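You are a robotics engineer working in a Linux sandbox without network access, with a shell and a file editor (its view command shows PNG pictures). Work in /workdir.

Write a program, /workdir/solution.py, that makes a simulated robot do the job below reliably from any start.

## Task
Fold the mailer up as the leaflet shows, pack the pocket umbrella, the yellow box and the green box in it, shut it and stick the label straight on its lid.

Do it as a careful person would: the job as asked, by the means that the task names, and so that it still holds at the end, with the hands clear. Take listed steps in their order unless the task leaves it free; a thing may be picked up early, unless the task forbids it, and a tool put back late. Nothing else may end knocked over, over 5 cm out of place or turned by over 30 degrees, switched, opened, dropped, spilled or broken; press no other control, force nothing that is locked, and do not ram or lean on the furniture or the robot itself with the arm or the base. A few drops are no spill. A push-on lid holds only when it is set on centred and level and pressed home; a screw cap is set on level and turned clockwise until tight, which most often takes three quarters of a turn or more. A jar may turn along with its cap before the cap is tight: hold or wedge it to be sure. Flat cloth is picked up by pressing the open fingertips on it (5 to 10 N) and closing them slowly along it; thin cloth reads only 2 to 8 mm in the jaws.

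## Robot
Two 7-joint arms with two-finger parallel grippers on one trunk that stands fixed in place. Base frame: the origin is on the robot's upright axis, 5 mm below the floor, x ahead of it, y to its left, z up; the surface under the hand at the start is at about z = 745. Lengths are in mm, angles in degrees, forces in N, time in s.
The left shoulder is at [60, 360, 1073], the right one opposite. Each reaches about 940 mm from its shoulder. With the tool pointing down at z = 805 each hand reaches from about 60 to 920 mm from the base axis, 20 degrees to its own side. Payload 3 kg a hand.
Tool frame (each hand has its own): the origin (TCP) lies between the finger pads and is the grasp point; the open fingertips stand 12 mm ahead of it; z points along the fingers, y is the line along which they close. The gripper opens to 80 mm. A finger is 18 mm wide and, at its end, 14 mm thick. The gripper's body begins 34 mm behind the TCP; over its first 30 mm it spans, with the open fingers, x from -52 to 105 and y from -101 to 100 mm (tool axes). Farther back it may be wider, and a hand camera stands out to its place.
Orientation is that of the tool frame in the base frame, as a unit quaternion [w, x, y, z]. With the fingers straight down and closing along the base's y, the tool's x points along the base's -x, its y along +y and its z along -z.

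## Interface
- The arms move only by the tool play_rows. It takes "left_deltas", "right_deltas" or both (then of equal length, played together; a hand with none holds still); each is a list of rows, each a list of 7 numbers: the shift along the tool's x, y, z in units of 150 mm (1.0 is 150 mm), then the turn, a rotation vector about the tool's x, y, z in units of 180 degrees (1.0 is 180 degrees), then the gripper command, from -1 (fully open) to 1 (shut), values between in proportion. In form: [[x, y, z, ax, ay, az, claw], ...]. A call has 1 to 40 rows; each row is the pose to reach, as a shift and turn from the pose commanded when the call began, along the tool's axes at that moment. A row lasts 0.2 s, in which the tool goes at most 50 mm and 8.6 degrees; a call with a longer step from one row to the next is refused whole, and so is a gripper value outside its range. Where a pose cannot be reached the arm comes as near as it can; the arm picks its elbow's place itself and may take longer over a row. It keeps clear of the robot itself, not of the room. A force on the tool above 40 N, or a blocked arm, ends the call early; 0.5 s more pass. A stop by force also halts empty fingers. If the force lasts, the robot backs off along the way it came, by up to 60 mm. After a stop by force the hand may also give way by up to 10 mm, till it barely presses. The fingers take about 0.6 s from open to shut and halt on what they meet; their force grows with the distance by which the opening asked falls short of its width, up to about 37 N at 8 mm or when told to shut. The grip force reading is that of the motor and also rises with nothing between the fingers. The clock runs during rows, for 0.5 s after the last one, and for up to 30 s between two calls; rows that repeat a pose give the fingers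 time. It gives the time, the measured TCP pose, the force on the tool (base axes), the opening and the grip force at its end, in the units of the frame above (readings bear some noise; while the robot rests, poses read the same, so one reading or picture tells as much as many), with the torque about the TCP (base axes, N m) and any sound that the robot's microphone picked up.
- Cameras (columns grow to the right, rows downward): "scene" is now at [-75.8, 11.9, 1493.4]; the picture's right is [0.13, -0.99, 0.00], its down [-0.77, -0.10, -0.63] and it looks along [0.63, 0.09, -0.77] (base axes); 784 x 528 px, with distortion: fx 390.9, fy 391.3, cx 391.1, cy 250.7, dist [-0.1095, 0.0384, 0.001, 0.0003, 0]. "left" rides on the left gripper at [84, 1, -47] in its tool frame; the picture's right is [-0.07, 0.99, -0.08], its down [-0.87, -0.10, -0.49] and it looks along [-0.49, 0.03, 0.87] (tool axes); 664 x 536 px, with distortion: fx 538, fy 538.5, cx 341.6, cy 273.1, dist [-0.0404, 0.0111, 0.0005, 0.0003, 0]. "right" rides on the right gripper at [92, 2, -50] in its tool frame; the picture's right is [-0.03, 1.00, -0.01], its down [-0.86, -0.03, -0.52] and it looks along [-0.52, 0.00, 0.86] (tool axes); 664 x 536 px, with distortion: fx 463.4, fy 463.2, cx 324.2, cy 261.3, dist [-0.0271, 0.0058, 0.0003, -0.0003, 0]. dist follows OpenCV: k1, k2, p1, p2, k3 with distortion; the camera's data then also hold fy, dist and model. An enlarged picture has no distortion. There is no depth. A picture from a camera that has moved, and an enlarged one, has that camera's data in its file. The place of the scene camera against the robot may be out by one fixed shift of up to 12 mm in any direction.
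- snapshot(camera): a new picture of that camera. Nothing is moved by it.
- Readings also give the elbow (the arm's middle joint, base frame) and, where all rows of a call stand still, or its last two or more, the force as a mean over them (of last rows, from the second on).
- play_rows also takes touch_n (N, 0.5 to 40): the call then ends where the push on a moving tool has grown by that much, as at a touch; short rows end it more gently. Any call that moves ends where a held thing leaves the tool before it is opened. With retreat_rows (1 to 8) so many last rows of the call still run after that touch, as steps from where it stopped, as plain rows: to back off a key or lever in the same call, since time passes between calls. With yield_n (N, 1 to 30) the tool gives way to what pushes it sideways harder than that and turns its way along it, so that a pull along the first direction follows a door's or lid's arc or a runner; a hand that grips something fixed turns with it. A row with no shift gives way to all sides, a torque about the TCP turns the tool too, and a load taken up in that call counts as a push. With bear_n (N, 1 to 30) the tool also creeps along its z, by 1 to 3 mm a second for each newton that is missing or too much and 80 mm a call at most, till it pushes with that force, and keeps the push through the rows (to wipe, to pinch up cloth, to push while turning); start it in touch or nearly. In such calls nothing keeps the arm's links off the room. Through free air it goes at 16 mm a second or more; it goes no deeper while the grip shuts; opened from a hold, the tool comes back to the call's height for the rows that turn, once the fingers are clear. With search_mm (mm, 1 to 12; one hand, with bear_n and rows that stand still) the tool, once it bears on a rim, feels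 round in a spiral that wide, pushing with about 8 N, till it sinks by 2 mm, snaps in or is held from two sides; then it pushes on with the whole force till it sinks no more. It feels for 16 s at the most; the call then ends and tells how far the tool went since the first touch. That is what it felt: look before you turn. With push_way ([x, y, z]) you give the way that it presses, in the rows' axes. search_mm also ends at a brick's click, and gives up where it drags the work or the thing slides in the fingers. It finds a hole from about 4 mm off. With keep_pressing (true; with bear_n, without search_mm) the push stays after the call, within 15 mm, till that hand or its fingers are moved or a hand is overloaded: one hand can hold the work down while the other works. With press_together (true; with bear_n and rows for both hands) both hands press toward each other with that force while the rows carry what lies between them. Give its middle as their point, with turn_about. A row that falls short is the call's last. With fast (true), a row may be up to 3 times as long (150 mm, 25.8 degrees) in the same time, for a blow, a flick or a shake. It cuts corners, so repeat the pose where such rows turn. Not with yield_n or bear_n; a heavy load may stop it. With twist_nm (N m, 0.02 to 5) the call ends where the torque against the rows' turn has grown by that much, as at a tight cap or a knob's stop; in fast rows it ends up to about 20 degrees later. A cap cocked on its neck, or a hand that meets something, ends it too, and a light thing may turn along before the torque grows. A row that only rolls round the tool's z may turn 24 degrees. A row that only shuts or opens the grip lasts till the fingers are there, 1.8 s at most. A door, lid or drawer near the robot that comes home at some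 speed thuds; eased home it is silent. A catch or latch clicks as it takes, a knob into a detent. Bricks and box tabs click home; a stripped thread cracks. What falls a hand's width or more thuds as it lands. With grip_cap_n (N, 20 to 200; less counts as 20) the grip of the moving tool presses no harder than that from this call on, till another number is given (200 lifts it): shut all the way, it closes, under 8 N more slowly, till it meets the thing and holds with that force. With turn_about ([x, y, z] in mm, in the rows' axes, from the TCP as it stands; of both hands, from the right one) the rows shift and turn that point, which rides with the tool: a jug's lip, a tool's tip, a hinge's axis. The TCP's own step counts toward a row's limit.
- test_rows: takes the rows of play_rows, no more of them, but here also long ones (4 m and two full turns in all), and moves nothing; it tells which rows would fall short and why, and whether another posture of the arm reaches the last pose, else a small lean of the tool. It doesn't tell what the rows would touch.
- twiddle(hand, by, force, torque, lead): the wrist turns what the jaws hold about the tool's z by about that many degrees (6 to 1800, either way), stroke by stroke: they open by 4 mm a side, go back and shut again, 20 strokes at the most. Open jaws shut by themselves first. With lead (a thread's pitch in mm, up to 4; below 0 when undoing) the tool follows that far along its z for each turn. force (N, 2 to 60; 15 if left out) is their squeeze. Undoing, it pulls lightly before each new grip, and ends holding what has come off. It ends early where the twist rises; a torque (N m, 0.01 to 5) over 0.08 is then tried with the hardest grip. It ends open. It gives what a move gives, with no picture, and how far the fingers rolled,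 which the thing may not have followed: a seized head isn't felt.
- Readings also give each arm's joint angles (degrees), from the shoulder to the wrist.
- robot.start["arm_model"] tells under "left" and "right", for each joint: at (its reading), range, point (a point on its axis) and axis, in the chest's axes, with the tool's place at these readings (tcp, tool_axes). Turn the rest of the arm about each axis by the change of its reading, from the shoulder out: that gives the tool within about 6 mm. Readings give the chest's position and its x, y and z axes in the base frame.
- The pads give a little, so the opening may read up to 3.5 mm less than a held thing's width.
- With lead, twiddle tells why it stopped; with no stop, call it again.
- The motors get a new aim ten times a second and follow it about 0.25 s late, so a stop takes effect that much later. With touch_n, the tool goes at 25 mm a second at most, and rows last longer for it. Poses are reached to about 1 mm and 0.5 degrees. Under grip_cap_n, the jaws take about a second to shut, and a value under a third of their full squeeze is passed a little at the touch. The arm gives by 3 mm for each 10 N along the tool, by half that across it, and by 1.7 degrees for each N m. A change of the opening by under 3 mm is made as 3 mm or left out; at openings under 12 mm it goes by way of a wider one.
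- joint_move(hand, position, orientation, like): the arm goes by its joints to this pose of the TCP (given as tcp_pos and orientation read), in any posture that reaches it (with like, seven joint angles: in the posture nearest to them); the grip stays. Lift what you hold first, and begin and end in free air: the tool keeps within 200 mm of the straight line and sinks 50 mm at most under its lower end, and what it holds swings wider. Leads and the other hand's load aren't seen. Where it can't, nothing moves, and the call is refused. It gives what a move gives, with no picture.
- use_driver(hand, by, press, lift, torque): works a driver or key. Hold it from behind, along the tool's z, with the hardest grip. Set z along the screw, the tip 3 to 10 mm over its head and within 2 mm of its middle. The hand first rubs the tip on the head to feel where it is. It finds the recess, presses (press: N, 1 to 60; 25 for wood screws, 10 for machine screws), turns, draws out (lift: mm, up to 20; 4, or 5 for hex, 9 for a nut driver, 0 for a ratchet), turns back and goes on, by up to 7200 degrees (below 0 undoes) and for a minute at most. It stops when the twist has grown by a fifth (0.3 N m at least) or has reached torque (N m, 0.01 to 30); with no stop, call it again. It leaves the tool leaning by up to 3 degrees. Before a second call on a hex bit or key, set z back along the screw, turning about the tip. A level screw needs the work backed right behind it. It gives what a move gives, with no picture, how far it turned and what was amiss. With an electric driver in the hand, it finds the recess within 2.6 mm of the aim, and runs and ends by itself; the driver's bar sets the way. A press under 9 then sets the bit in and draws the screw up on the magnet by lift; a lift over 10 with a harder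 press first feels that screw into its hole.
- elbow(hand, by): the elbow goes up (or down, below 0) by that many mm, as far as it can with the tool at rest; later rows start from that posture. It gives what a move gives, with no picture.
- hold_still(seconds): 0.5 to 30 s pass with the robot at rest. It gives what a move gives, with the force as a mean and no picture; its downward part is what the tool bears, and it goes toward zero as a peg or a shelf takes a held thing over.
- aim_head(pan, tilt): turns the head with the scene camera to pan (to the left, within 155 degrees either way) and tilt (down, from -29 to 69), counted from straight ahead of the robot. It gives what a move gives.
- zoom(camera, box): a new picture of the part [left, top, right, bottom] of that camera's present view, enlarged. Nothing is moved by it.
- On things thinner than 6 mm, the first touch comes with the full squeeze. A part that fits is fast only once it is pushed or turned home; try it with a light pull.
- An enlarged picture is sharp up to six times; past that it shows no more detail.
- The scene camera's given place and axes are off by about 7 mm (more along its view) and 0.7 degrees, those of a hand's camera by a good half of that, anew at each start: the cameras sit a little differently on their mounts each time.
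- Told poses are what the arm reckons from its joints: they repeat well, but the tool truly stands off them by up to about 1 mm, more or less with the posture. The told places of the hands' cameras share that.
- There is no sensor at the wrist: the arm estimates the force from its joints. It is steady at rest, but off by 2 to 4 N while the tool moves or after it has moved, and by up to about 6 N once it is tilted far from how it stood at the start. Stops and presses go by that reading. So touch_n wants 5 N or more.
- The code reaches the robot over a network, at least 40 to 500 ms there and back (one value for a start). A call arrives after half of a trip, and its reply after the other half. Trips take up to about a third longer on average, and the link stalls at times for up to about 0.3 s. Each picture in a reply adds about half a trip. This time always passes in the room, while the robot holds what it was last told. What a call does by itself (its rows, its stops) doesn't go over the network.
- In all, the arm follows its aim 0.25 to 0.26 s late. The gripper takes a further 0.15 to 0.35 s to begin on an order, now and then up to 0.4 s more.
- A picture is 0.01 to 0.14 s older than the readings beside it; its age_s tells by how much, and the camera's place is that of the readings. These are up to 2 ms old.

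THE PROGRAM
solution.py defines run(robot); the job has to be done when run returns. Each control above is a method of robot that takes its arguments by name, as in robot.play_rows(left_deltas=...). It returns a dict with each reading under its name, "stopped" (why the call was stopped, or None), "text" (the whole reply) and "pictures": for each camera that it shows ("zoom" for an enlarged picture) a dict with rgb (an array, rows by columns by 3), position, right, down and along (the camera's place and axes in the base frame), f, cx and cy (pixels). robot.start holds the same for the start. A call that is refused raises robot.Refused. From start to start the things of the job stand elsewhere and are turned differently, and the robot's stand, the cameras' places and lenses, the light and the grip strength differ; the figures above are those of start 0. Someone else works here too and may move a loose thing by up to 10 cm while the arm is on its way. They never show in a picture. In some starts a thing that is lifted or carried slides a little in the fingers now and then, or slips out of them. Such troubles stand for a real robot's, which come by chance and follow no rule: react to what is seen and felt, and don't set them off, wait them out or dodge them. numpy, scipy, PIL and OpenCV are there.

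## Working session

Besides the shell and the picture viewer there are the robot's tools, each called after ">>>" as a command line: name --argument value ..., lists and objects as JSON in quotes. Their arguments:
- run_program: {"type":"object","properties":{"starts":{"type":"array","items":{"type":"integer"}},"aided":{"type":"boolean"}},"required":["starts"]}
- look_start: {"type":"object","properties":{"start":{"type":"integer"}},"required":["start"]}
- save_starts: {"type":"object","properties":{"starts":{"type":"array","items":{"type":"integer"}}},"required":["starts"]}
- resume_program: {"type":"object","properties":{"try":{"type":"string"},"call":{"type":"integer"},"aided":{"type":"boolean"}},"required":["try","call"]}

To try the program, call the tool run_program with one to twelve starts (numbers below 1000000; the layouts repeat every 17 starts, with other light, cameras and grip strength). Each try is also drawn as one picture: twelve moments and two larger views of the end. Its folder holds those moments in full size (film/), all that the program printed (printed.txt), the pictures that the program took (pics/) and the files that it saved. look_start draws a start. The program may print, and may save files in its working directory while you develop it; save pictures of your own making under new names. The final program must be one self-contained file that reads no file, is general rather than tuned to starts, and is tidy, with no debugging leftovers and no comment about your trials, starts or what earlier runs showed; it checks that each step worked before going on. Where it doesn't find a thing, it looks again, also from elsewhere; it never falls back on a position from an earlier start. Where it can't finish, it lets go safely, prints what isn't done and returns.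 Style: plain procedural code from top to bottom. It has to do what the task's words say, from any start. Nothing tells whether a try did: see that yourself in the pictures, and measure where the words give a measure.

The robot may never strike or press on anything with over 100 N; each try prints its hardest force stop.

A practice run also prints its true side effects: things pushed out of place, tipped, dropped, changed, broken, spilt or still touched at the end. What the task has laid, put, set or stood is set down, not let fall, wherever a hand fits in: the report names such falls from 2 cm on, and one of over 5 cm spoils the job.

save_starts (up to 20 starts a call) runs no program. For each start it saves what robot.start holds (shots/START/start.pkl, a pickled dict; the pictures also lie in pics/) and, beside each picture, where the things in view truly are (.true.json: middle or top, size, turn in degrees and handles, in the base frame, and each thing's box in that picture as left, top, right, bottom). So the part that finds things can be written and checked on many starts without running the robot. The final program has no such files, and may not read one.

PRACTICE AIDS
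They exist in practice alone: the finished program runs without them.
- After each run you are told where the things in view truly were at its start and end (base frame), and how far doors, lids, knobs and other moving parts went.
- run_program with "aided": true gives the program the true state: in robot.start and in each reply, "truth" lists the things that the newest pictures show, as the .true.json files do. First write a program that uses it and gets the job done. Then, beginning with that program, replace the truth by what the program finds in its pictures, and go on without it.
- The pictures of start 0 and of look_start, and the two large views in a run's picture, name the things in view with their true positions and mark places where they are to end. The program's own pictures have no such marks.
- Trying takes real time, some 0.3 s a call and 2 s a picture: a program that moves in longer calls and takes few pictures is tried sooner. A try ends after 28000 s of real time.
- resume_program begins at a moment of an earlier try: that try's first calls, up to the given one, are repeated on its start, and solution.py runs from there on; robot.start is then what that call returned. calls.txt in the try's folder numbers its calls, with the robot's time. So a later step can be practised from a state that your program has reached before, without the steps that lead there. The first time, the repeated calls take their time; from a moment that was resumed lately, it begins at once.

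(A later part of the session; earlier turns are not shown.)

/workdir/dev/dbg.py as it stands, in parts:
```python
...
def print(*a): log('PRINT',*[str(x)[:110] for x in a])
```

>>> run_program --starts '[3,4,5,6,7,8]' --aided true

```text
start 3: the program ran to its end; ended at 161 s after 97 calls; force stops 1, the hardest at 40 N; side effects: um box front is still touched; picture: runs/098_start3/film.png
truly, at the start (base frame, mm): mailer middle [485.0, 46.0, 743.0], turned -107.0 degrees; pocket umbrella middle [605.0, 329.0, 754.0], turned -161.0 degrees; mailer inside top [489.0, 45.0, 744.0], turned -107.0 degrees; yellow box middle [603.0, 430.0, 753.0], turned -132.0 degrees; green box middle [474.0, -385.0, 754.0], turned 108.0 degrees; label middle [623.0, -274.0, 816.0], turned -108.0 degrees; mailer right back ear middle [534.0, -102.0, 743.0], turned to 0.0 degrees (shut 90.0, open 0.0); mailer right inner wall middle [429.0, -142.0, 743.0], turned to 0.0 degrees (shut 90.0, open 0.0); mailer left inner wall middle [542.0, 234.0, 743.0], turned to 0.0 degrees (shut 90.0, open 0.0); mailer right wall top middle [438.0, -112.0, 743.0], turned to 0.0 degrees (shut 90.0, open 0.0); mailer left wall top middle [533.0, 204.0, 743.0], turned to 0.0 degrees (shut 90.0, open 0.0); mailer right outer wall middle [447.0, -81.0, 743.0], turned to 0.0 degrees (shut 90.0, open 0.0); mailer left front ear middle [436.0, 193.0, 743.0], turned to -0.0 degrees (shut 90.0, open 0.0); mailer left outer wall middle [523.0, 173.0, 743.0], turned to 0.0 degrees (shut 90.0, open 0.0); mailer right lid wing middle [626.0, -115.0, 743.0], turned to 0.0 degrees (shut 90.0, open 0.0); label feeder middle [660.0, -286.0, 779.0], turned -108.0 degrees
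truly, at the end (base frame, mm): mailer middle [535.0, 75.0, 803.0], turned -86.0 degrees; pocket umbrella middle [498.0, 517.0, 754.0], turned -161.0 degrees; mailer inside top [535.0, 75.0, 799.0], turned -86.0 degrees; yellow box middle [603.0, 430.0, 753.0], turned -132.0 degrees; green box middle [440.0, -427.0, 754.0], turned 108.0 degrees; label middle [623.0, -274.0, 816.0], turned -108.0 degrees; mailer right front ear middle [583.0, -49.0, 882.0], turned to 0.0 degrees (shut 90.0, open 0.0); mailer front wall middle [575.0, 78.0, 883.0], turned to 8.2 degrees (shut 90.0, open 0.0); mailer right outer wall middle [544.0, -57.0, 803.0], turned to 1.0 degrees (shut 90.0, open 0.0); mailer left inner wall middle [524.0, 271.0, 802.0], turned to 0.0 degrees (shut 90.0, open 0.0); mailer right wall top middle [546.0, -89.0, 803.0], turned to 0.0 degrees (shut 90.0, open 0.0); mailer right inner wall middle [549.0, -121.0, 802.0], turned to -0.0 degrees (shut 90.0, open 0.0); mailer left wall top middle [525.0, 240.0, 803.0], turned to 0.0 degrees (shut 90.0, open 0.0); mailer right lid wing middle [636.0, -32.0, 743.0], turned to 0.3 degrees (shut 90.0, open 0.0); mailer right back ear middle [545.0, -52.0, 745.0], turned to 0.5 degrees (shut 90.0, open 0.0); mailer lid middle [627.0, 81.0, 743.0], turned to 3.9 degrees (shut 90.0, open 0.0)
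truly, parts that move: mailer right back ear turns from 90 (shut) to 0 (open) degrees: 0 at the start, 0 to 0.5 on the way, 0.5 at the end; mailer right inner wall turns from 90 (shut) to 0 (open) degrees: 0 at the start, 0 to 0 on the way, -0 at the end; mailer left inner wall turns from 90 (shut) to 0 (open) degrees: 0 at the start, 0 to 0 on the way, 0 at the end; mailer right wall top turns from 90 (shut) to 0 (open) degrees: 0 at the start, 0 to 0 on the way, 0 at the end; mailer left wall top turns from 90 (shut) to 0 (open) degrees: 0 at the start, 0 to 0 on the way, 0 at the end; mailer right outer wall turns from 90 (shut) to 0 (open) degrees: 0 at the start, 0 to 1 on the way, 1 at the end; mailer left front ear turns from 90 (shut) to 0 (open) degrees: -0 at the start, -0 to 0.3 on the way, 0.3 at the end; mailer left outer wall turns from 90 (shut) to 0 (open) degrees: 0 at the start, 0 to 1.2 on the way, 0.7 at the end

start 4: the program ran to its end; ended at 719 s after 337 calls; force stops 0; side effects: none; picture: runs/098_start4/film.png
truly, at the start (base frame, mm): mailer middle [504.0, 141.0, 744.0], turned -97.0 degrees; pocket umbrella middle [662.0, 352.0, 755.0], turned -125.0 degrees; mailer inside top [508.0, 140.0, 745.0], turned -97.0 degrees; yellow box middle [433.0, -137.0, 753.0], turned 158.0 degrees; green box middle [441.0, 425.0, 754.0], turned -64.0 degrees; label middle [566.0, -255.0, 817.0], turned -107.0 degrees; mailer right inner wall middle [481.0, -55.0, 744.0], turned to 0.0 degrees (shut 90.0, open 0.0); mailer right front ear middle [401.0, 25.0, 744.0], turned to -0.0 degrees (shut 90.0, open 0.0); mailer right wall top middle [485.0, -23.0, 744.0], turned to 0.0 degrees (shut 90.0, open 0.0); mailer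 right outer wall middle [489.0, 9.0, 744.0], turned to 0.0 degrees (shut 90.0, open 0.0); mailer left front ear middle [431.0, 278.0, 744.0], turned to -0.0 degrees (shut 90.0, open 0.0); mailer right back ear middle [578.0, 4.0, 744.0], turned to 0.0 degrees (shut 90.0, open 0.0); mailer left wall top middle [524.0, 304.0, 744.0], turned to 0.0 degrees (shut 90.0, open 0.0); mailer left inner wall middle [527.0, 336.0, 744.0], turned to 0.0 degrees (shut 90.0, open 0.0); mailer left outer wall middle [520.0, 272.0, 744.0], turned to -0.0 degrees (shut 90.0, open 0.0); mailer front wall middle [415.0, 151.0, 744.0], turned to 0.0 degrees (shut 90.0, open 0.0)
truly, at the end (base frame, mm): mailer middle [435.0, 214.0, 744.0], turned -89.0 degrees; pocket umbrella middle [456.0, 212.0, 758.0], turned 92.0 degrees; mailer inside top [439.0, 214.0, 745.0], turned -89.0 degrees; yellow box middle [408.0, 260.0, 756.0], turned 92.0 degrees; green box middle [403.0, 169.0, 757.0], turned -90.0 degrees; label middle [566.0, -255.0, 817.0], turned -107.0 degrees; mailer left lid wing middle [473.0, 324.0, 861.0], turned to 36.3 degrees (shut 90.0, open 0.0); mailer tuck flap middle [454.0, 214.0, 927.0], turned to 66.1 degrees (shut 90.0, open 0.0); mailer left wall top middle [434.0, 314.0, 802.0], turned to 94.8 degrees (shut 90.0, open 0.0); mailer lid middle [487.0, 215.0, 861.0], turned to 7.2 degrees (shut 90.0, open 0.0); mailer left front ear middle [399.0, 314.0, 772.0], turned to 89.5 degrees (shut 90.0, open 0.0); mailer left outer wall middle [434.0, 318.0, 773.0], turned to 89.5 degrees (shut 90.0, open 0.0); mailer left inner wall middle [434.0, 311.0, 773.0], turned to 84.4 degrees (shut 90.0, open 0.0); mailer left back ear middle [467.0, 315.0, 771.0], turned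 to 89.5 degrees (shut 90.0, open 0.0); mailer front wall middle [373.0, 214.0, 773.0], turned to 89.4 degrees (shut 90.0, open 0.0); mailer back wall middle [496.0, 215.0, 773.0], turned to 90.9 degrees (shut 90.0, open 0.0)
truly, parts that move: mailer right inner wall turns from 90 (shut) to 0 (open) degrees: 0 at the start, 0 to 108.3 on the way, 84.4 at the end; mailer right front ear turns from 90 (shut) to 0 (open) degrees: -0 at the start, -0 to 157.7 on the way, 89.5 at the end; mailer right wall top turns from 90 (shut) to 0 (open) degrees: 0 at the start, 0 to 99.4 on the way, 94.8 at the end; mailer right outer wall turns from 90 (shut) to 0 (open) degrees: 0 at the start, -0.1 to 90.5 on the way, 89.5 at the end; mailer left front ear turns from 90 (shut) to 0 (open) degrees: -0 at the start, -0 to 157.6 on the way, 89.5 at the end; mailer right back ear turns from 90 (shut) to 0 (open) degrees: 0 at the start, 0 to 158.1 on the way, 89.2 at the end; mailer left wall top turns from 90 (shut) to 0 (open) degrees: 0 at the start, 0 to 99.3 on the way, 94.8 at the end; mailer left inner wall turns from 90 (shut) to 0 (open) degrees: 0 at the start, 0 to 107.7 on the way, 84.4 at the end

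start 5: the program ran to its end; ended at 845 s after 354 calls; force stops 0; side effects: none; picture: runs/098_start5/film.png
truly, at the start (base frame, mm): mailer middle [593.0, 94.0, 734.0], turned 141.0 degrees; pocket umbrella middle [637.0, 312.0, 746.0], turned -77.0 degrees; mailer inside top [590.0, 91.0, 736.0], turned 141.0 degrees; yellow box middle [490.0, 294.0, 744.0], turned -143.0 degrees; green box middle [586.0, -468.0, 746.0], turned -23.0 degrees; label middle [758.0, -387.0, 808.0], turned -117.0 degrees; mailer left lid wing middle [567.0, -118.0, 734.0], turned to 0.0 degrees (shut 90.0, open 0.0); mailer right front ear middle [550.0, 243.0, 734.0], turned to -0.0 degrees (shut 90.0, open 0.0); label feeder middle [792.0, -404.0, 770.0], turned -117.0 degrees; mailer tuck flap middle [426.0, -112.0, 734.0], turned to -0.0 degrees (shut 90.0, open 0.0); mailer left back ear middle [636.0, -55.0, 734.0], turned to 0.0 degrees (shut 90.0, open 0.0); mailer right wall top middle [464.0, 197.0, 734.0], turned to 0.0 degrees (shut 90.0, open 0.0); mailer right outer wall middle [490.0, 177.0, 734.0], turned to 0.0 degrees (shut 90.0, open 0.0); mailer right inner wall middle [440.0, 217.0, 734.0], turned to 0.0 degrees (shut 90.0, open 0.0); mailer front wall middle [649.0, 164.0, 734.0], turned to 0.0 degrees (shut 90.0, open 0.0); mailer lid middle [480.0, -46.0, 734.0], turned to -0.0 degrees (shut 90.0, open 0.0)
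truly, at the end (base frame, mm): mailer middle [443.0, -19.0, 734.0], turned -42.0 degrees; pocket umbrella middle [456.0, 2.0, 749.0], turned -38.0 degrees; mailer inside top [446.0, -16.0, 736.0], turned -42.0 degrees; yellow box middle [467.0, -70.0, 747.0], turned -41.0 degrees; green box middle [388.0, -17.0, 749.0], turned -44.0 degrees; label middle [758.0, -387.0, 808.0], turned -117.0 degrees; mailer left lid wing middle [393.0, 87.0, 853.0], turned to 40.5 degrees (shut 90.0, open 0.0)
truly, parts that move: mailer left lid wing turns from 90 (shut) to 0 (open) degrees: 0 at the start, -0.8 to 120 on the way, 40.5 at the end; mailer right front ear turns from 90 (shut) to 0 (open) degrees: -0 at the start, -0.1 to 158.3 on the way, 89.5 at the end; mailer tuck flap turns from 90 (shut) to 0 (open) degrees: -0 at the start, -1 to 172 on the way, 94.8 at the end; mailer left back ear turns from 90 (shut) to 0 (open) degrees: 0 at the start, 0 to 154.2 on the way, 89.5 at the end; mailer right wall top turns from 90 (shut) to 0 (open) degrees: 0 at the start, 0 to 94.8 on the way, 94.5 at the end; mailer right outer wall turns from 90 (shut) to 0 (open) degrees: 0 at the start, -0.5 to 90.5 on the way, 89.6 at the end; mailer right inner wall turns from 90 (shut) to 0 (open) degrees: 0 at the start, 0 to 107.1 on the way, 84.8 at the end; mailer front wall turns from 90 (shut) to 0 (open) degrees: 0 at the start, -0.5 to 89.5 on the way, 89.5 at the end

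start 6: the program ran to its end; ended at 276 s after 164 calls; force stops 7, the hardest at 46 N; side effects: none; picture: runs/098_start6/film.png
truly, at the start (base frame, mm): mailer middle [528.0, -36.0, 751.0], turned -25.0 degrees; pocket umbrella middle [555.0, 336.0, 763.0], turned 100.0 degrees; mailer inside top [530.0, -33.0, 753.0], turned -25.0 degrees; yellow box middle [526.0, -251.0, 761.0], turned -72.0 degrees; green box middle [449.0, 327.0, 761.0], turned -53.0 degrees; label middle [624.0, -331.0, 825.0], turned -70.0 degrees; mailer front wall middle [490.0, -118.0, 751.0], turned to 0.0 degrees (shut 90.0, open 0.0); mailer right front ear middle [605.0, -171.0, 751.0], turned to -0.0 degrees (shut 90.0, open 0.0); label feeder middle [660.0, -318.0, 787.0], turned -70.0 degrees; mailer tuck flap middle [641.0, 203.0, 751.0], turned to -0.0 degrees (shut 90.0, open 0.0); mailer right outer wall middle [648.0, -93.0, 751.0], turned to 0.0 degrees (shut 90.0, open 0.0); mailer right wall top middle [677.0, -107.0, 751.0], turned to 0.0 degrees (shut 90.0, open 0.0); mailer left front ear middle [375.0, -63.0, 751.0], turned to -0.0 degrees (shut 90.0, open 0.0); mailer right inner wall middle [706.0, -120.0, 751.0], turned to 0.0 degrees (shut 90.0, open 0.0); mailer left lid wing middle [503.0, 176.0, 751.0], turned to 0.0 degrees (shut 90.0, open 0.0); mailer lid middle [605.0, 126.0, 751.0], turned to -0.0 degrees (shut 90.0, open 0.0)
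truly, at the end (base frame, mm): mailer middle [528.0, -36.0, 751.0], turned -25.0 degrees; pocket umbrella middle [578.0, 497.0, 763.0], turned 101.0 degrees; mailer inside top [530.0, -33.0, 753.0], turned -25.0 degrees; yellow box middle [452.0, -428.0, 761.0], turned -71.0 degrees; green box middle [441.0, 478.0, 761.0], turned -54.0 degrees; label middle [624.0, -331.0, 825.0], turned -70.0 degrees; mailer right front ear middle [605.0, -171.0, 751.0], turned to 0.0 degrees (shut 90.0, open 0.0); mailer left wall top middle [379.0, 34.0, 751.0], turned to -0.0 degrees (shut 90.0, open 0.0); mailer left inner wall middle [350.0, 48.0, 751.0], turned to -0.0 degrees (shut 90.0, open 0.0); mailer right inner wall middle [706.0, -120.0, 751.0], turned to -0.0 degrees (shut 90.0, open 0.0); mailer right wall top middle [678.0, -107.0, 751.0], turned to -0.0 degrees (shut 90.0, open 0.0); mailer left outer wall middle [409.0, 20.0, 751.0], turned to 0.0 degrees (shut 90.0, open 0.0); mailer right outer wall middle [648.0, -93.0, 751.0], turned to 0.0 degrees (shut 90.0, open 0.0); mailer left lid wing middle [503.0, 176.0, 751.0], turned to 0.0 degrees (shut 90.0, open 0.0); label feeder middle [660.0, -318.0, 787.0], turned -70.0 degrees; mailer back wall middle [567.0, 46.0, 751.0], turned to -0.0 degrees (shut 90.0, open 0.0)
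truly, parts that move: mailer front wall turns from 90 (shut) to 0 (open) degrees: 0 at the start, 0 to 0 on the way, 0 at the end; mailer right front ear turns from 90 (shut) to 0 (open) degrees: -0 at the start, -0 to -0 on the way, 0 at the end; mailer tuck flap turns from 90 (shut) to 0 (open) degrees: -0 at the start, -0 to -0 on the way, -0 at the end; mailer right outer wall turns from 90 (shut) to 0 (open) degrees: 0 at the start, 0 to 0 on the way, 0 at the end; mailer right wall top turns from 90 (shut) to 0 (open) degrees: 0 at the start, 0 to 0 on the way, -0 at the end; mailer left front ear turns from 90 (shut) to 0 (open) degrees: -0 at the start, -0 to -0 on the way, 0 at the end; mailer right inner wall turns from 90 (shut) to 0 (open) degrees: 0 at the start, 0 to 0 on the way, -0 at the end; mailer left lid wing turns from 90 (shut) to 0 (open) degrees: 0 at the start, 0 to 0 on the way, 0 at the end

start 7: the program crashed; ended at 28 s after 15 calls; force stops 0; side effects: um box is still touched; picture: runs/098_start7/film.png
truly, at the start (base frame, mm): mailer middle [499.0, 30.0, 747.0], turned 42.0 degrees; pocket umbrella middle [570.0, 427.0, 759.0], turned -38.0 degrees; mailer inside top [496.0, 33.0, 749.0], turned 42.0 degrees; yellow box middle [635.0, 287.0, 757.0], turned -5.0 degrees; green box middle [442.0, -216.0, 758.0], turned 119.0 degrees; label middle [605.0, -327.0, 821.0], turned -119.0 degrees; mailer right lid wing middle [462.0, 240.0, 747.0], turned to 0.0 degrees (shut 90.0, open 0.0); mailer right back ear middle [534.0, 181.0, 747.0], turned to 0.0 degrees (shut 90.0, open 0.0); mailer right inner wall middle [645.0, 161.0, 747.0], turned to 0.0 degrees (shut 90.0, open 0.0); mailer right wall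 top middle [622.0, 140.0, 747.0], turned to 0.0 degrees (shut 90.0, open 0.0); mailer left front ear middle [464.0, -121.0, 747.0], turned to -0.0 degrees (shut 90.0, open 0.0); mailer right outer wall middle [598.0, 118.0, 747.0], turned to 0.0 degrees (shut 90.0, open 0.0); mailer lid middle [379.0, 163.0, 747.0], turned to -0.0 degrees (shut 90.0, open 0.0); mailer tuck flap middle [322.0, 227.0, 747.0], turned to -0.0 degrees (shut 90.0, open 0.0); mailer back wall middle [438.0, 97.0, 747.0], turned to -0.0 degrees (shut 90.0, open 0.0); mailer front wall middle [559.0, -37.0, 747.0], turned to 0.0 degrees (shut 90.0, open 0.0)
truly, at the end (base frame, mm): mailer middle [499.0, 30.0, 747.0], turned 42.0 degrees; pocket umbrella middle [570.0, 427.0, 759.0], turned -38.0 degrees; mailer inside top [496.0, 33.0, 749.0], turned 42.0 degrees; yellow box middle [635.0, 287.0, 757.0], turned -5.0 degrees; green box middle [442.0, -216.0, 758.0], turned 119.0 degrees; label middle [605.0, -327.0, 821.0], turned -119.0 degrees; mailer back wall middle [438.0, 97.0, 747.0], turned to -0.0 degrees (shut 90.0, open 0.0); mailer right back ear middle [534.0, 181.0, 747.0], turned to 0.0 degrees (shut 90.0, open 0.0); mailer right outer wall middle [598.0, 119.0, 747.0], turned to 0.0 degrees (shut 90.0, open 0.0); mailer right wall top middle [622.0, 140.0, 747.0], turned to -0.0 degrees (shut 90.0, open 0.0); mailer lid middle [379.0, 163.0, 747.0], turned to 0.0 degrees (shut 90.0, open 0.0); mailer right lid wing middle [462.0, 240.0, 747.0], turned to 0.0 degrees (shut 90.0, open 0.0); mailer front wall middle [559.0, -37.0, 747.0], turned to 0.0 degrees (shut 90.0, open 0.0); mailer right inner wall middle [645.0, 161.0, 747.0], turned to -0.0 degrees (shut 90.0, open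 0.0); mailer right front ear middle [653.0, 49.0, 747.0], turned to 0.0 degrees (shut 90.0, open 0.0); mailer left back ear middle [345.0, 11.0, 747.0], turned to 0.0 degrees (shut 90.0, open 0.0)
truly, parts that move: mailer right lid wing turns from 90 (shut) to 0 (open) degrees: 0 at the start, 0 to 0 on the way, 0 at the end; mailer right back ear turns from 90 (shut) to 0 (open) degrees: 0 at the start, 0 to 0 on the way, 0 at the end; mailer right inner wall turns from 90 (shut) to 0 (open) degrees: 0 at the start, 0 to 0 on the way, -0 at the end; mailer right wall top turns from 90 (shut) to 0 (open) degrees: 0 at the start, 0 to 0 on the way, -0 at the end; mailer left front ear turns from 90 (shut) to 0 (open) degrees: -0 at the start, -0 to -0 on the way, -0 at the end; mailer right outer wall turns from 90 (shut) to 0 (open) degrees: 0 at the start, 0 to 0 on the way, 0 at the end; mailer lid turns from 90 (shut) to 0 (open) degrees: -0 at the start, -0 to -0 on the way, 0 at the end; mailer tuck flap turns from 90 (shut) to 0 (open) degrees: -0 at the start, -0 to -0 on the way, -0 at the end
Traceback (most recent call last):
  File "solution.py", line 1592, in run
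    try: f(robot)
         ~^^^^^^^
  File "solution.py", line 1644, in run
    steps(*[globals()[n] for n in ALL])
    ~~~~~^^^^^^^^^^^^^^^^^^^^^^^^^^^^^^
  File "solution.py", line 1627, in steps
    for f in fs: f(); dump(f.__name__)
                 ~^^
  File "solution.py", line 1509, in survey
    calibrate()
    ~~~~~~~~~^^
  File "solution.py", line 710, in calibrate
    heights.append(blank[2, 3] + feel(hand, spot))
                                 ~~~~^^^^^^^^^^^^
  File "solution.py", line 680, in feel
    raise Trouble(f"the {hand} hand felt nothing under it")
<run_path>.Trouble: the left hand felt nothing under it

During handling of the above exception, another exception occurred:

Traceback (most recent call last):
  File "solution.py", line 1594, in run
    import traceback; log('EXC',repr(e)[:300],[(t.name,t.lineno) for t in traceback.extract_tb(e.__traceback__)[1:]]); see('exc',state['box'],400)
                                                                                                                                 ~~~~~^^^^^^^
KeyError: 'box'

start 8: the program ran to its end; ended at 182 s after 109 calls; force stops 0; side effects: um box back is still touched; picture: runs/098_start8/film.png
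truly, at the start (base frame, mm): mailer middle [424.0, -41.0, 732.0], turned -76.0 degrees; pocket umbrella middle [516.0, 371.0, 743.0], turned 130.0 degrees; mailer inside top [428.0, -40.0, 734.0], turned -76.0 degrees; yellow box middle [290.0, 270.0, 741.0], turned -67.0 degrees; green box middle [353.0, -289.0, 742.0], turned 146.0 degrees; label middle [626.0, -342.0, 806.0], turned -96.0 degrees; label feeder middle [664.0, -346.0, 768.0], turned -96.0 degrees; mailer right inner wall middle [473.0, -232.0, 732.0], turned to 0.0 degrees (shut 90.0, open 0.0); mailer left lid wing middle [572.0, 113.0, 732.0], turned to 0.0 degrees (shut 90.0, open 0.0); mailer right wall top middle [465.0, -201.0, 732.0], turned to 0.0 degrees (shut 90.0, open 0.0); mailer right outer wall middle [457.0, -170.0, 732.0], turned to 0.0 degrees (shut 90.0, open 0.0); mailer right back ear middle [542.0, -143.0, 732.0], turned to 0.0 degrees (shut 90.0, open 0.0); mailer left back ear middle [480.0, 104.0, 732.0], turned to 0.0 degrees (shut 90.0, open 0.0); mailer right front ear middle [369.0, -186.0, 732.0], turned to -0.0 degrees (shut 90.0, open 0.0); mailer tuck flap middle [681.0, 24.0, 732.0], turned to -0.0 degrees (shut 90.0, open 0.0); mailer right lid wing middle [627.0, -107.0, 732.0], turned to 0.0 degrees (shut 90.0, open 0.0)
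truly, at the end (base frame, mm): mailer middle [345.0, 65.0, 732.0], turned -85.0 degrees; pocket umbrella middle [567.0, 453.0, 743.0], turned 130.0 degrees; mailer inside top [349.0, 65.0, 734.0], turned -85.0 degrees; yellow box middle [417.0, 502.0, 741.0], turned -66.0 degrees; green box middle [424.0, -482.0, 742.0], turned 146.0 degrees; mailer back wall middle [435.0, 72.0, 732.0], turned to -0.0 degrees (shut 90.0, open 0.0); mailer right front ear middle [266.0, -70.0, 732.0], turned to 0.0 degrees (shut 90.0, open 0.0); mailer front wall middle [255.0, 57.0, 732.0], turned to -0.0 degrees (shut 90.0, open 0.0); mailer left back ear middle [424.0, 199.0, 732.0], turned to 0.0 degrees (shut 90.0, open 0.0); mailer lid middle [524.0, 79.0, 732.0], turned to 0.0 degrees (shut 90.0, open 0.0); mailer left lid wing middle [516.0, 192.0, 732.0], turned to 0.0 degrees (shut 90.0, open 0.0); mailer right outer wall middle [356.0, -68.0, 732.0], turned to -0.0 degrees (shut 90.0, open 0.0); mailer right wall top middle [358.0, -100.0, 732.0], turned to 0.0 degrees (shut 90.0, open 0.0); mailer left outer wall middle [334.0, 197.0, 732.0], turned to 0.0 degrees (shut 90.0, open 0.0); mailer left wall top middle [332.0, 229.0, 732.0], turned to 0.0 degrees (shut 90.0, open 0.0); mailer right back ear middle [444.0, -55.0, 732.0], turned to 0.0 degrees (shut 90.0, open 0.0)
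truly, parts that move: mailer right inner wall turns from 90 (shut) to 0 (open) degrees: 0 at the start, 0 to 0 on the way, 0 at the end; mailer left lid wing turns from 90 (shut) to 0 (open) degrees: 0 at the start, 0 to 0 on the way, 0 at the end; mailer right wall top turns from 90 (shut) to 0 (open) degrees: 0 at the start, 0 to 0 on the way, 0 at the end; mailer right outer wall turns from 90 (shut) to 0 (open) degrees: 0 at the start, 0 to 0 on the way, -0 at the end; mailer right back ear turns from 90 (shut) to 0 (open) degrees: 0 at the start, 0 to 0 on the way, 0 at the end; mailer left back ear turns from 90 (shut) to 0 (open) degrees: 0 at the start, 0 to 0 on the way, 0 at the end; mailer right front ear turns from 90 (shut) to 0 (open) degrees: -0 at the start, -0 to 0.1 on the way, 0 at the end; mailer tuck flap turns from 90 (shut) to 0 (open) degrees: -0 at the start, -0 to -0 on the way, 0 at the end
```

```bash
cd /workdir; W=260 dev/lg
```

```text
/workdir/runs/098_start3
#30 cal [ 486.   46. -107.] 0 err [-0.6  0.6  0.5  0.3]
[39 survey] [67 clear_room] #72 blank [ 486.   47. -107.] 0.93 err [-0.8  0.8  0.5  0.3]
#84 blank [431.  71. -86.] 0.81 err [-0.5  0.8  0.5 -0.3]
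[84 turn_blank]  #95 raise_walls r e[23.3  3. ] F[ 0  2 -1] g2.8[ 12  50  26  71  -4  90 -57] stopped in row 19 (right hand): force at 40 N (the 
EXC Trouble('the right arm stopped: stopped in row 19 (right hand): the force on the tool passed its limit at 40 N (the readings are from after the stop); the commanded pose is now the measured one') [('run', 1644), ('steps', 1627), ('raise_walls', 1075), ('mo
#97 pic 01exc b=110.2 f=8.4 ('at', [2, 104, 0], 114)
/workdir/runs/098_start4
#32 cal [504. 141. -97.] 0 err [-0.3  0.4  0.5  0. ]
[41 survey] #73 pocket err [-1.7 -2.5] -0.9 [-2.3 -8.1 -0.1]
[83 clear_room] #88 blank [504. 141. -97.] 0.96 err [-0.3  0.4  0.5  0. ]
#100 blank [428.  73. -92.] 0.79 err [-0.9 -0.8  0.5 -0.1]
[100 turn_blank] [113 raise_walls] #150 pic 02straddle f=87.8 beL=81.8 feL=81.5 H1L=24.8 feR=91.7 ('at', [3, 0, 0], 0)
[171 fold_left_side] [203 fold_right_side]   items pocket [ 1.6 25.  16. ] y3 t0 yellow [-45.6 -24.8  14. ] y1 t0 green  [ 45.5 -30.2  15. ] y0 t0
[278 pack] #315 pic 09fork wL=47.8 lid=4.7 wR=49.1 flap=57.5 ('at', [0, 3, 1], 0)
#317 pic 10lower b=91.3 H3L=84.4 wL=39.8 H2L=94.9 lid=4.3 H3R=84.5 wR=42.6 H2R=94.8 ('at', [1, -81, 0], 0)
#318 locate [538.  79. -92.] 0.46 err [  2.4 102.2   0.5  -0.6] lid=47/4.3
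#323 pic 12tuck H2L=94.9 H3R=84.4 wR=41.7 H2R=94.9 flap=67.9 ('at', [-132, -79, 4], 0)
#325 pic 13tuck H2L=94.9 lid=30.6 H3R=83.7 wR=41.4 H2R=95.6 flap=65.0 ('at', [-133, -77, 4], 12)
#330 pic 14press wL=36.3 lid=8.6 H3R=84.4 wR=28.6 H2R=94.8 flap=64.8 ('at', [-132, -106, 3], 0)
EXC Trouble('the mailer does not look as it should') [('run', 1644), ('steps', 1627), ('shut', 1439), ('locate_mailer', 748)]
#337 pic 16exc H3L=84.4 wL=36.3 H2L=94.8 lid=7.2 wR=28.6 flap=66.1 ('at', [-132, -107, 3], 0)
/workdir/runs/098_start5
#30 cal [592.  94. 141.] 0 err [0.9 0.3 0.3 0.2]
[39 survey] [81 clear_room] #86 blank [592.  94. 141.] 0.93 err [0.7 0.  0.3 0.2]
#98 blank [ 517.  108. -180.] 0.9 err [ 0.3 -0.5  0.3  0.2]
#111 blank [511.  70. -91.] 0.91 err [ 0.  -0.3  0.3  0.2]
[111 turn_blank] [124 raise_walls] #161 pic 01straddle f=87.5 feR=94.9 H1R=3.6 ('at', [4, -2, -1], 4)
[184 fold_left_side] [218 fold_right_side]   items pocket [-2. 26. 16.] y5 t0 yellow [ 50. -27.  14.] y0 t0 green  [-40. -27.  16.] y0 t0
[293 pack] #330 pic 08fork H3L=91.0 wL=48.9 lid=4.8 wR=47.6 flap=55.6 ('at', [-1, 3, 0], 0)
#332 pic 09lower b=91.3 H3L=85.3 wL=41.1 H2L=94.9 lid=4.7 H3R=84.5 wR=41.4 H2R=94.8 ('at', [-1, -83, 1], 0)
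#333 locate [514.   0. -89.] 0.34 err [ 1.1 76.   0.3 -0.1] lid=38/4.7
#338 pic 11tuck H3L=85.5 wL=40.8 H2L=93.8 lid=-1.9 H2R=94.7 flap=137.4 ('at', [-14, -71, 2], 0)
#340 pic 12tuck H3L=85.5 wL=40.8 H2L=93.8 lid=15.6 H2R=94.7 flap=172.0 ('at', [-13, -69, 3], 0)
#347 pic 13press H2L=93.6 lid=3.2 H3R=84.7 wR=39.1 H2R=94.5 flap=158.2 ('at', [13, -73, 40], 0)
EXC Trouble('the mailer does not look as it should') [('run', 1644), ('steps', 1627), ('shut', 1439), ('locate_mailer', 748)]
#354 pic 15exc wL=40.5 ('at', [18, -71, 47], 0)
/workdir/runs/098_start6
#30 cal [529. -35. -24.] 0 err [0.6 1.3 0.6 0.7]
[39 survey] again green box
#82 pocket err [-6.7 -0.2] 0.8 [-2.1 -6.7  0.3]
[92 clear_room] #97 blank [529. -35. -24.] 0.93 err [0.6 1.4 0.6 0.7]
 #101 push_blank l e[9.3 0.3] F[ 1 -1 -1] g0.0[ 35  20   0 149   0   9  12] r e[26.6  4.8] F[-1  2  8] g0.6[  13   38    3  108  -10   35 -129] stopped in row 9 (right hand): force at 43 N (the  
#107 blank [529. -35. -24.] 0.93 err [0.7 1.4 0.6 0.7]
 #111 push_blank l e[9.2 0.2] F[ 0 -2 -1] g0.0[ 34  20   0 149  -1   9  12] r e[25.4  4.7] F[1 1 2] g0.0[  13   38    2  108  -10   35 -129] stopped in row 9 (right hand): force at 43 N (the  
#117 blank [529. -35. -24.] 0.94 err [0.6 1.4 0.6 0.7]
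 #121 push_blank l e[8.9 0.4] F[-1  0  0] g0.0[ 34  20   1 149   0   9  11] r e[26.2  5. ] F[1 0 2] g0.0[  13   38    2  108  -10   35 -129] stopped in row 9 (right hand): force at 42 N (the  
#127 blank [529. -35. -24.] 0.93 err [0.6 1.4 0.6 0.7]
 #131 push_blank l e[9.3 0.3] F[ 0  1 -1] g0.0[ 33  20   1 149  -2   9  13] r e[25.7  4.7] F[0 0 1] g0.0[  13   38    2  108  -10   35 -130] stopped in row 9 (right hand): force at 41 N (the  
#137 blank [529. -35. -24.] 0.93 err [0.6 1.4 0.6 0.7]
 #141 push_blank l e[9.  0.2] F[ 1 -1 -2] g0.0[ 35  20   0 149  -1   9  12] r e[28.1  5.9] F[ 1 -2  0] g0.0[  14   38    2  108  -11   35 -128] stopped in row 9 (right hand): force at 42 N (the  
#147 blank [529. -35. -24.] 0.93 err [0.6 1.4 0.6 0.7]
 #151 push_blank l e[8.3 0.4] F[ 1  1 -2] g0.0[ 32  20   2 149  -3   9  13] r e[25.8  4.9] F[ 1 -1  3] g0.0[  14   38    1  108   -9   35 -129] stopped in row 10 (right hand): force at 46 N (the 
#157 blank [529. -35. -24.] 0.93 err [0.6 1.4 0.6 0.7]
 #161 push_blank l e[10.   0.3] F[-1  0 -1] g0.0[ 34  20   0 149  -1   9  12] r e[25.   4.6] F[-1 -1  1] g0.0[  13   38    2  108  -10   35 -129] stopped in row 9 (right hand): force at 41 N (the  
EXC Trouble('the blank could not be turned') [('run', 1644), ('steps', 1627), ('turn_blank', 1017)]
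#164 pic 03exc  ('at', [-1, -1, -1], 0)
/workdir/runs/098_start7
EXC Trouble('the left hand felt nothing under it') [('run', 1644), ('steps', 1627), ('survey', 1509), ('calibrate', 710), ('feel', 680)]
/workdir/runs/098_start8
#32 cal [425. -41. -76.] 0 err [0.3 0.2 0.4 0.4]
[41 survey] [83 clear_room] #88 blank [425. -41. -76.] 0.87 err [0.4 0.4 0.4 0.5]
#100 blank [345.  64. -85.] 0.88 err [ 1.1  0.1  0.4 -0.1]
[100 turn_blank]  #107 raise_walls r e[32.9 14.2] F[-1  0  1] g80.1[  18   27   38  148 -105   36   58] out of reach ["right hand out of reach, approached as far as the arm can: row 6 (row 6: the arm would meet the robot's body; short by 4.0 mm and 0.0 degrees
EXC Trouble('the right arm stopped: out of reach') [('run', 1644), ('steps', 1627), ('raise_walls', 1067), ('move', 202)]
#109 pic 01exc  ('at', [-1, 0, 0], 0)
```

```bash
cd /workdir; python3 -c "
from PIL import Image
import glob
fs=['runs/098_start3/01exc0.png','runs/098_start6/03exc0.png','runs/098_start4/10lower0.png']+sorted(glob.glob('runs/098_start6/film/*'))[8:9]
print(sorted(glob.glob('runs/098_start6/film/*')))
W=Image.new('RGB',(1400,940))
for i,f in enumerate(fs): W.paste(Image.open(f).convert('RGB').resize((700,470)),(i%2*700,i//2*470))
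W.save('pics/v.png')"; sed -n 1,16p runs/098_start7/calls.txt | cut -c1-200; cat dev/geo.py | head -60
```

```text
['runs/098_start6/film/00_0s.png', 'runs/098_start6/film/01_24s.png', 'runs/098_start6/film/02_55s.png', 'runs/098_start6/film/03_60s.png', 'runs/098_start6/film/04_73s.png', 'runs/098_start6/film/05_100s.png', 'runs/098_start6/film/06_123s.png', 'runs/098_start6/film/07_150s.png', 'runs/098_start6/film/08_182s.png', 'runs/098_start6/film/09_203s.png', 'runs/098_start6/film/10_243s.png', 'runs/098_start6/film/11_276s.png']
1 1.1 s hold_still
2 2.1 s play_rows
3 5.4 s joint_move
4 9.1 s joint_move
5 9.2 s snapshot
6 9.7 s zoom
7 10.0 s zoom
8 12.3 s play_rows
9 12.3 s snapshot
10 15.6 s play_rows
11 15.7 s snapshot
12 19.0 s play_rows
13 19.1 s snapshot
14 23.7 s play_rows
15 27.7 s play_rows
# offline kinematics, collision model and drawing
import numpy as np, pickle, cv2
from PIL import Image
from scipy.spatial import ConvexHull
from scipy.spatial.transform import Rotation as Rot
X,Y,Z=np.eye(3)
def unit(v): v=np.asarray(v,float); return v/np.linalg.norm(v)
def rot(axis,deg): return Rot.from_rotvec(unit(axis)*np.radians(deg)).as_matrix()
def pose(p,R=None):
    T=np.eye(4); T[:3,3]=p
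    if R is not None: T[:3,:3]=R
    return T
def axes(z,x):
    z=unit(z); x=np.asarray(x,float); x=unit(x-z*(x@z)); return np.column_stack([x,np.cross(z,x),z])
def tip(R,p,y,x=0,z=12): return pose(np.asarray(p,float)-R@[x,y,z],R)
def sin(a): return np.sin(np.radians(a))
def cos(a): return np.cos(np.radians(a))
def up(T,d): return pose([0,0,d])@T
def ap(T,P): return np.asarray(P,float)@T[:3,:3].T+T[:3,3]
def about(p,axis,deg): R=rot(axis,deg); return pose(np.asarray(p,float)-R@p,R)
def between(A,B,s):
    rv=Rot.from_matrix(A[:3,:3].T@B[:3,:3]).as_rotvec()
    return pose(A[:3,3]*(1-s)+B[:3,3]*s,A[:3,:3]@Rot.from_rotvec(rv*s).as_matrix())
inv=np.linalg.inv
DOWN=axes([0,0,-1],[-1,0,0])
AM=pickle.load(open('/workdir/shots/0/start.pkl','rb'))['arm_model']
def rod(a,t):
    K=np.array([[0,-a[2],a[1]],[a[2],0,-a[0]],[-a[1],a[0],0]]); return np.eye(3)+np.sin(t)*K+(1-np.cos(t))*K@K
def fk(h,q):
    m=AM[h]; R=np.eye(3); t=np.array([0,0,1073.]); P=[];A=[]
    for i in range(7):
        p=np.array(m['point'][i]); a=np.array(m['axis'][i]); P.append(R@p+t); A.append(R@a)
        Q=rod(a,np.radians(q[i]-m['at'][i])); t=t+R@(p-Q@p); R=R@Q
    return pose(R@m['tcp']+t,R@np.array(m['tool_axes']).T),np.array(P),np.array(A)
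QREF=np.array([10,10,0,120,0,50,-45.])
def ik(h,T,q0=None,n=60,pull=0.0):
    lo,hi=np.array(AM[h]['range']).T; q=np.array(AM[h]['at'] if q0 is None else q0,float)
    for k in range(n):
        F,P,A=fk(h,q); e=np.r_[(T[:3,3]-F[:3,3])/300,Rot.from_matrix(T[:3,:3]@F[:3,:3].T).as_rotvec()]
        if np.linalg.norm(e)<1e-3 and k: break
        J=np.vstack([np.cross(A,F[:3,3]-P).T/300,A.T]); w=np.ones(7)
        for _ in range(2):
            Jw=J*w; dq=w*(Jw.T@np.linalg.solve(Jw@Jw.T+1e-3*np.eye(6),e))
            w=np.where(((q>=hi-1)&(dq>0))|((q<=lo+1)&(dq<0)),0,w)
            if w.all(): break
        dq=np.degrees(dq); q=np.clip(q+dq*min(1,15/max(1e-9,np.abs(dq).max())),lo+1,hi-1)
    return q,np.linalg.norm(e)*300
def follow(h,Ts,q=None):
    q=np.array(AM[h]['at'] if q is None else q,float); out=[]
    for T in Ts:
        A=fk(h,q)[0]; n=int(max(np.linalg.norm(A[:3,3]-T[:3,3])/60,np.degrees(Rot.from_matrix(A[:3,:3].T@T[:3,:3]).magnitude())/12))+1
        for j in range(n): q,e=ik(h,between(A,T,(j+1)/n),q,25)
        out.append((q,e))
    return out
def margin(h,q):
    lo,hi=np.array(AM[h]['range']).T; return np.minimum(q-lo,hi-q).min()
def box(x,y,z): return [(a,b,c) for a in x for b in y for c in z]
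def cyl(r,z0,z1): return [(r*cos(a),r*sin(a),z) for a in range(0,360,30) for z in (z0,z1)]
class Body:
    def __init__(s,name,pts,step=6):
```

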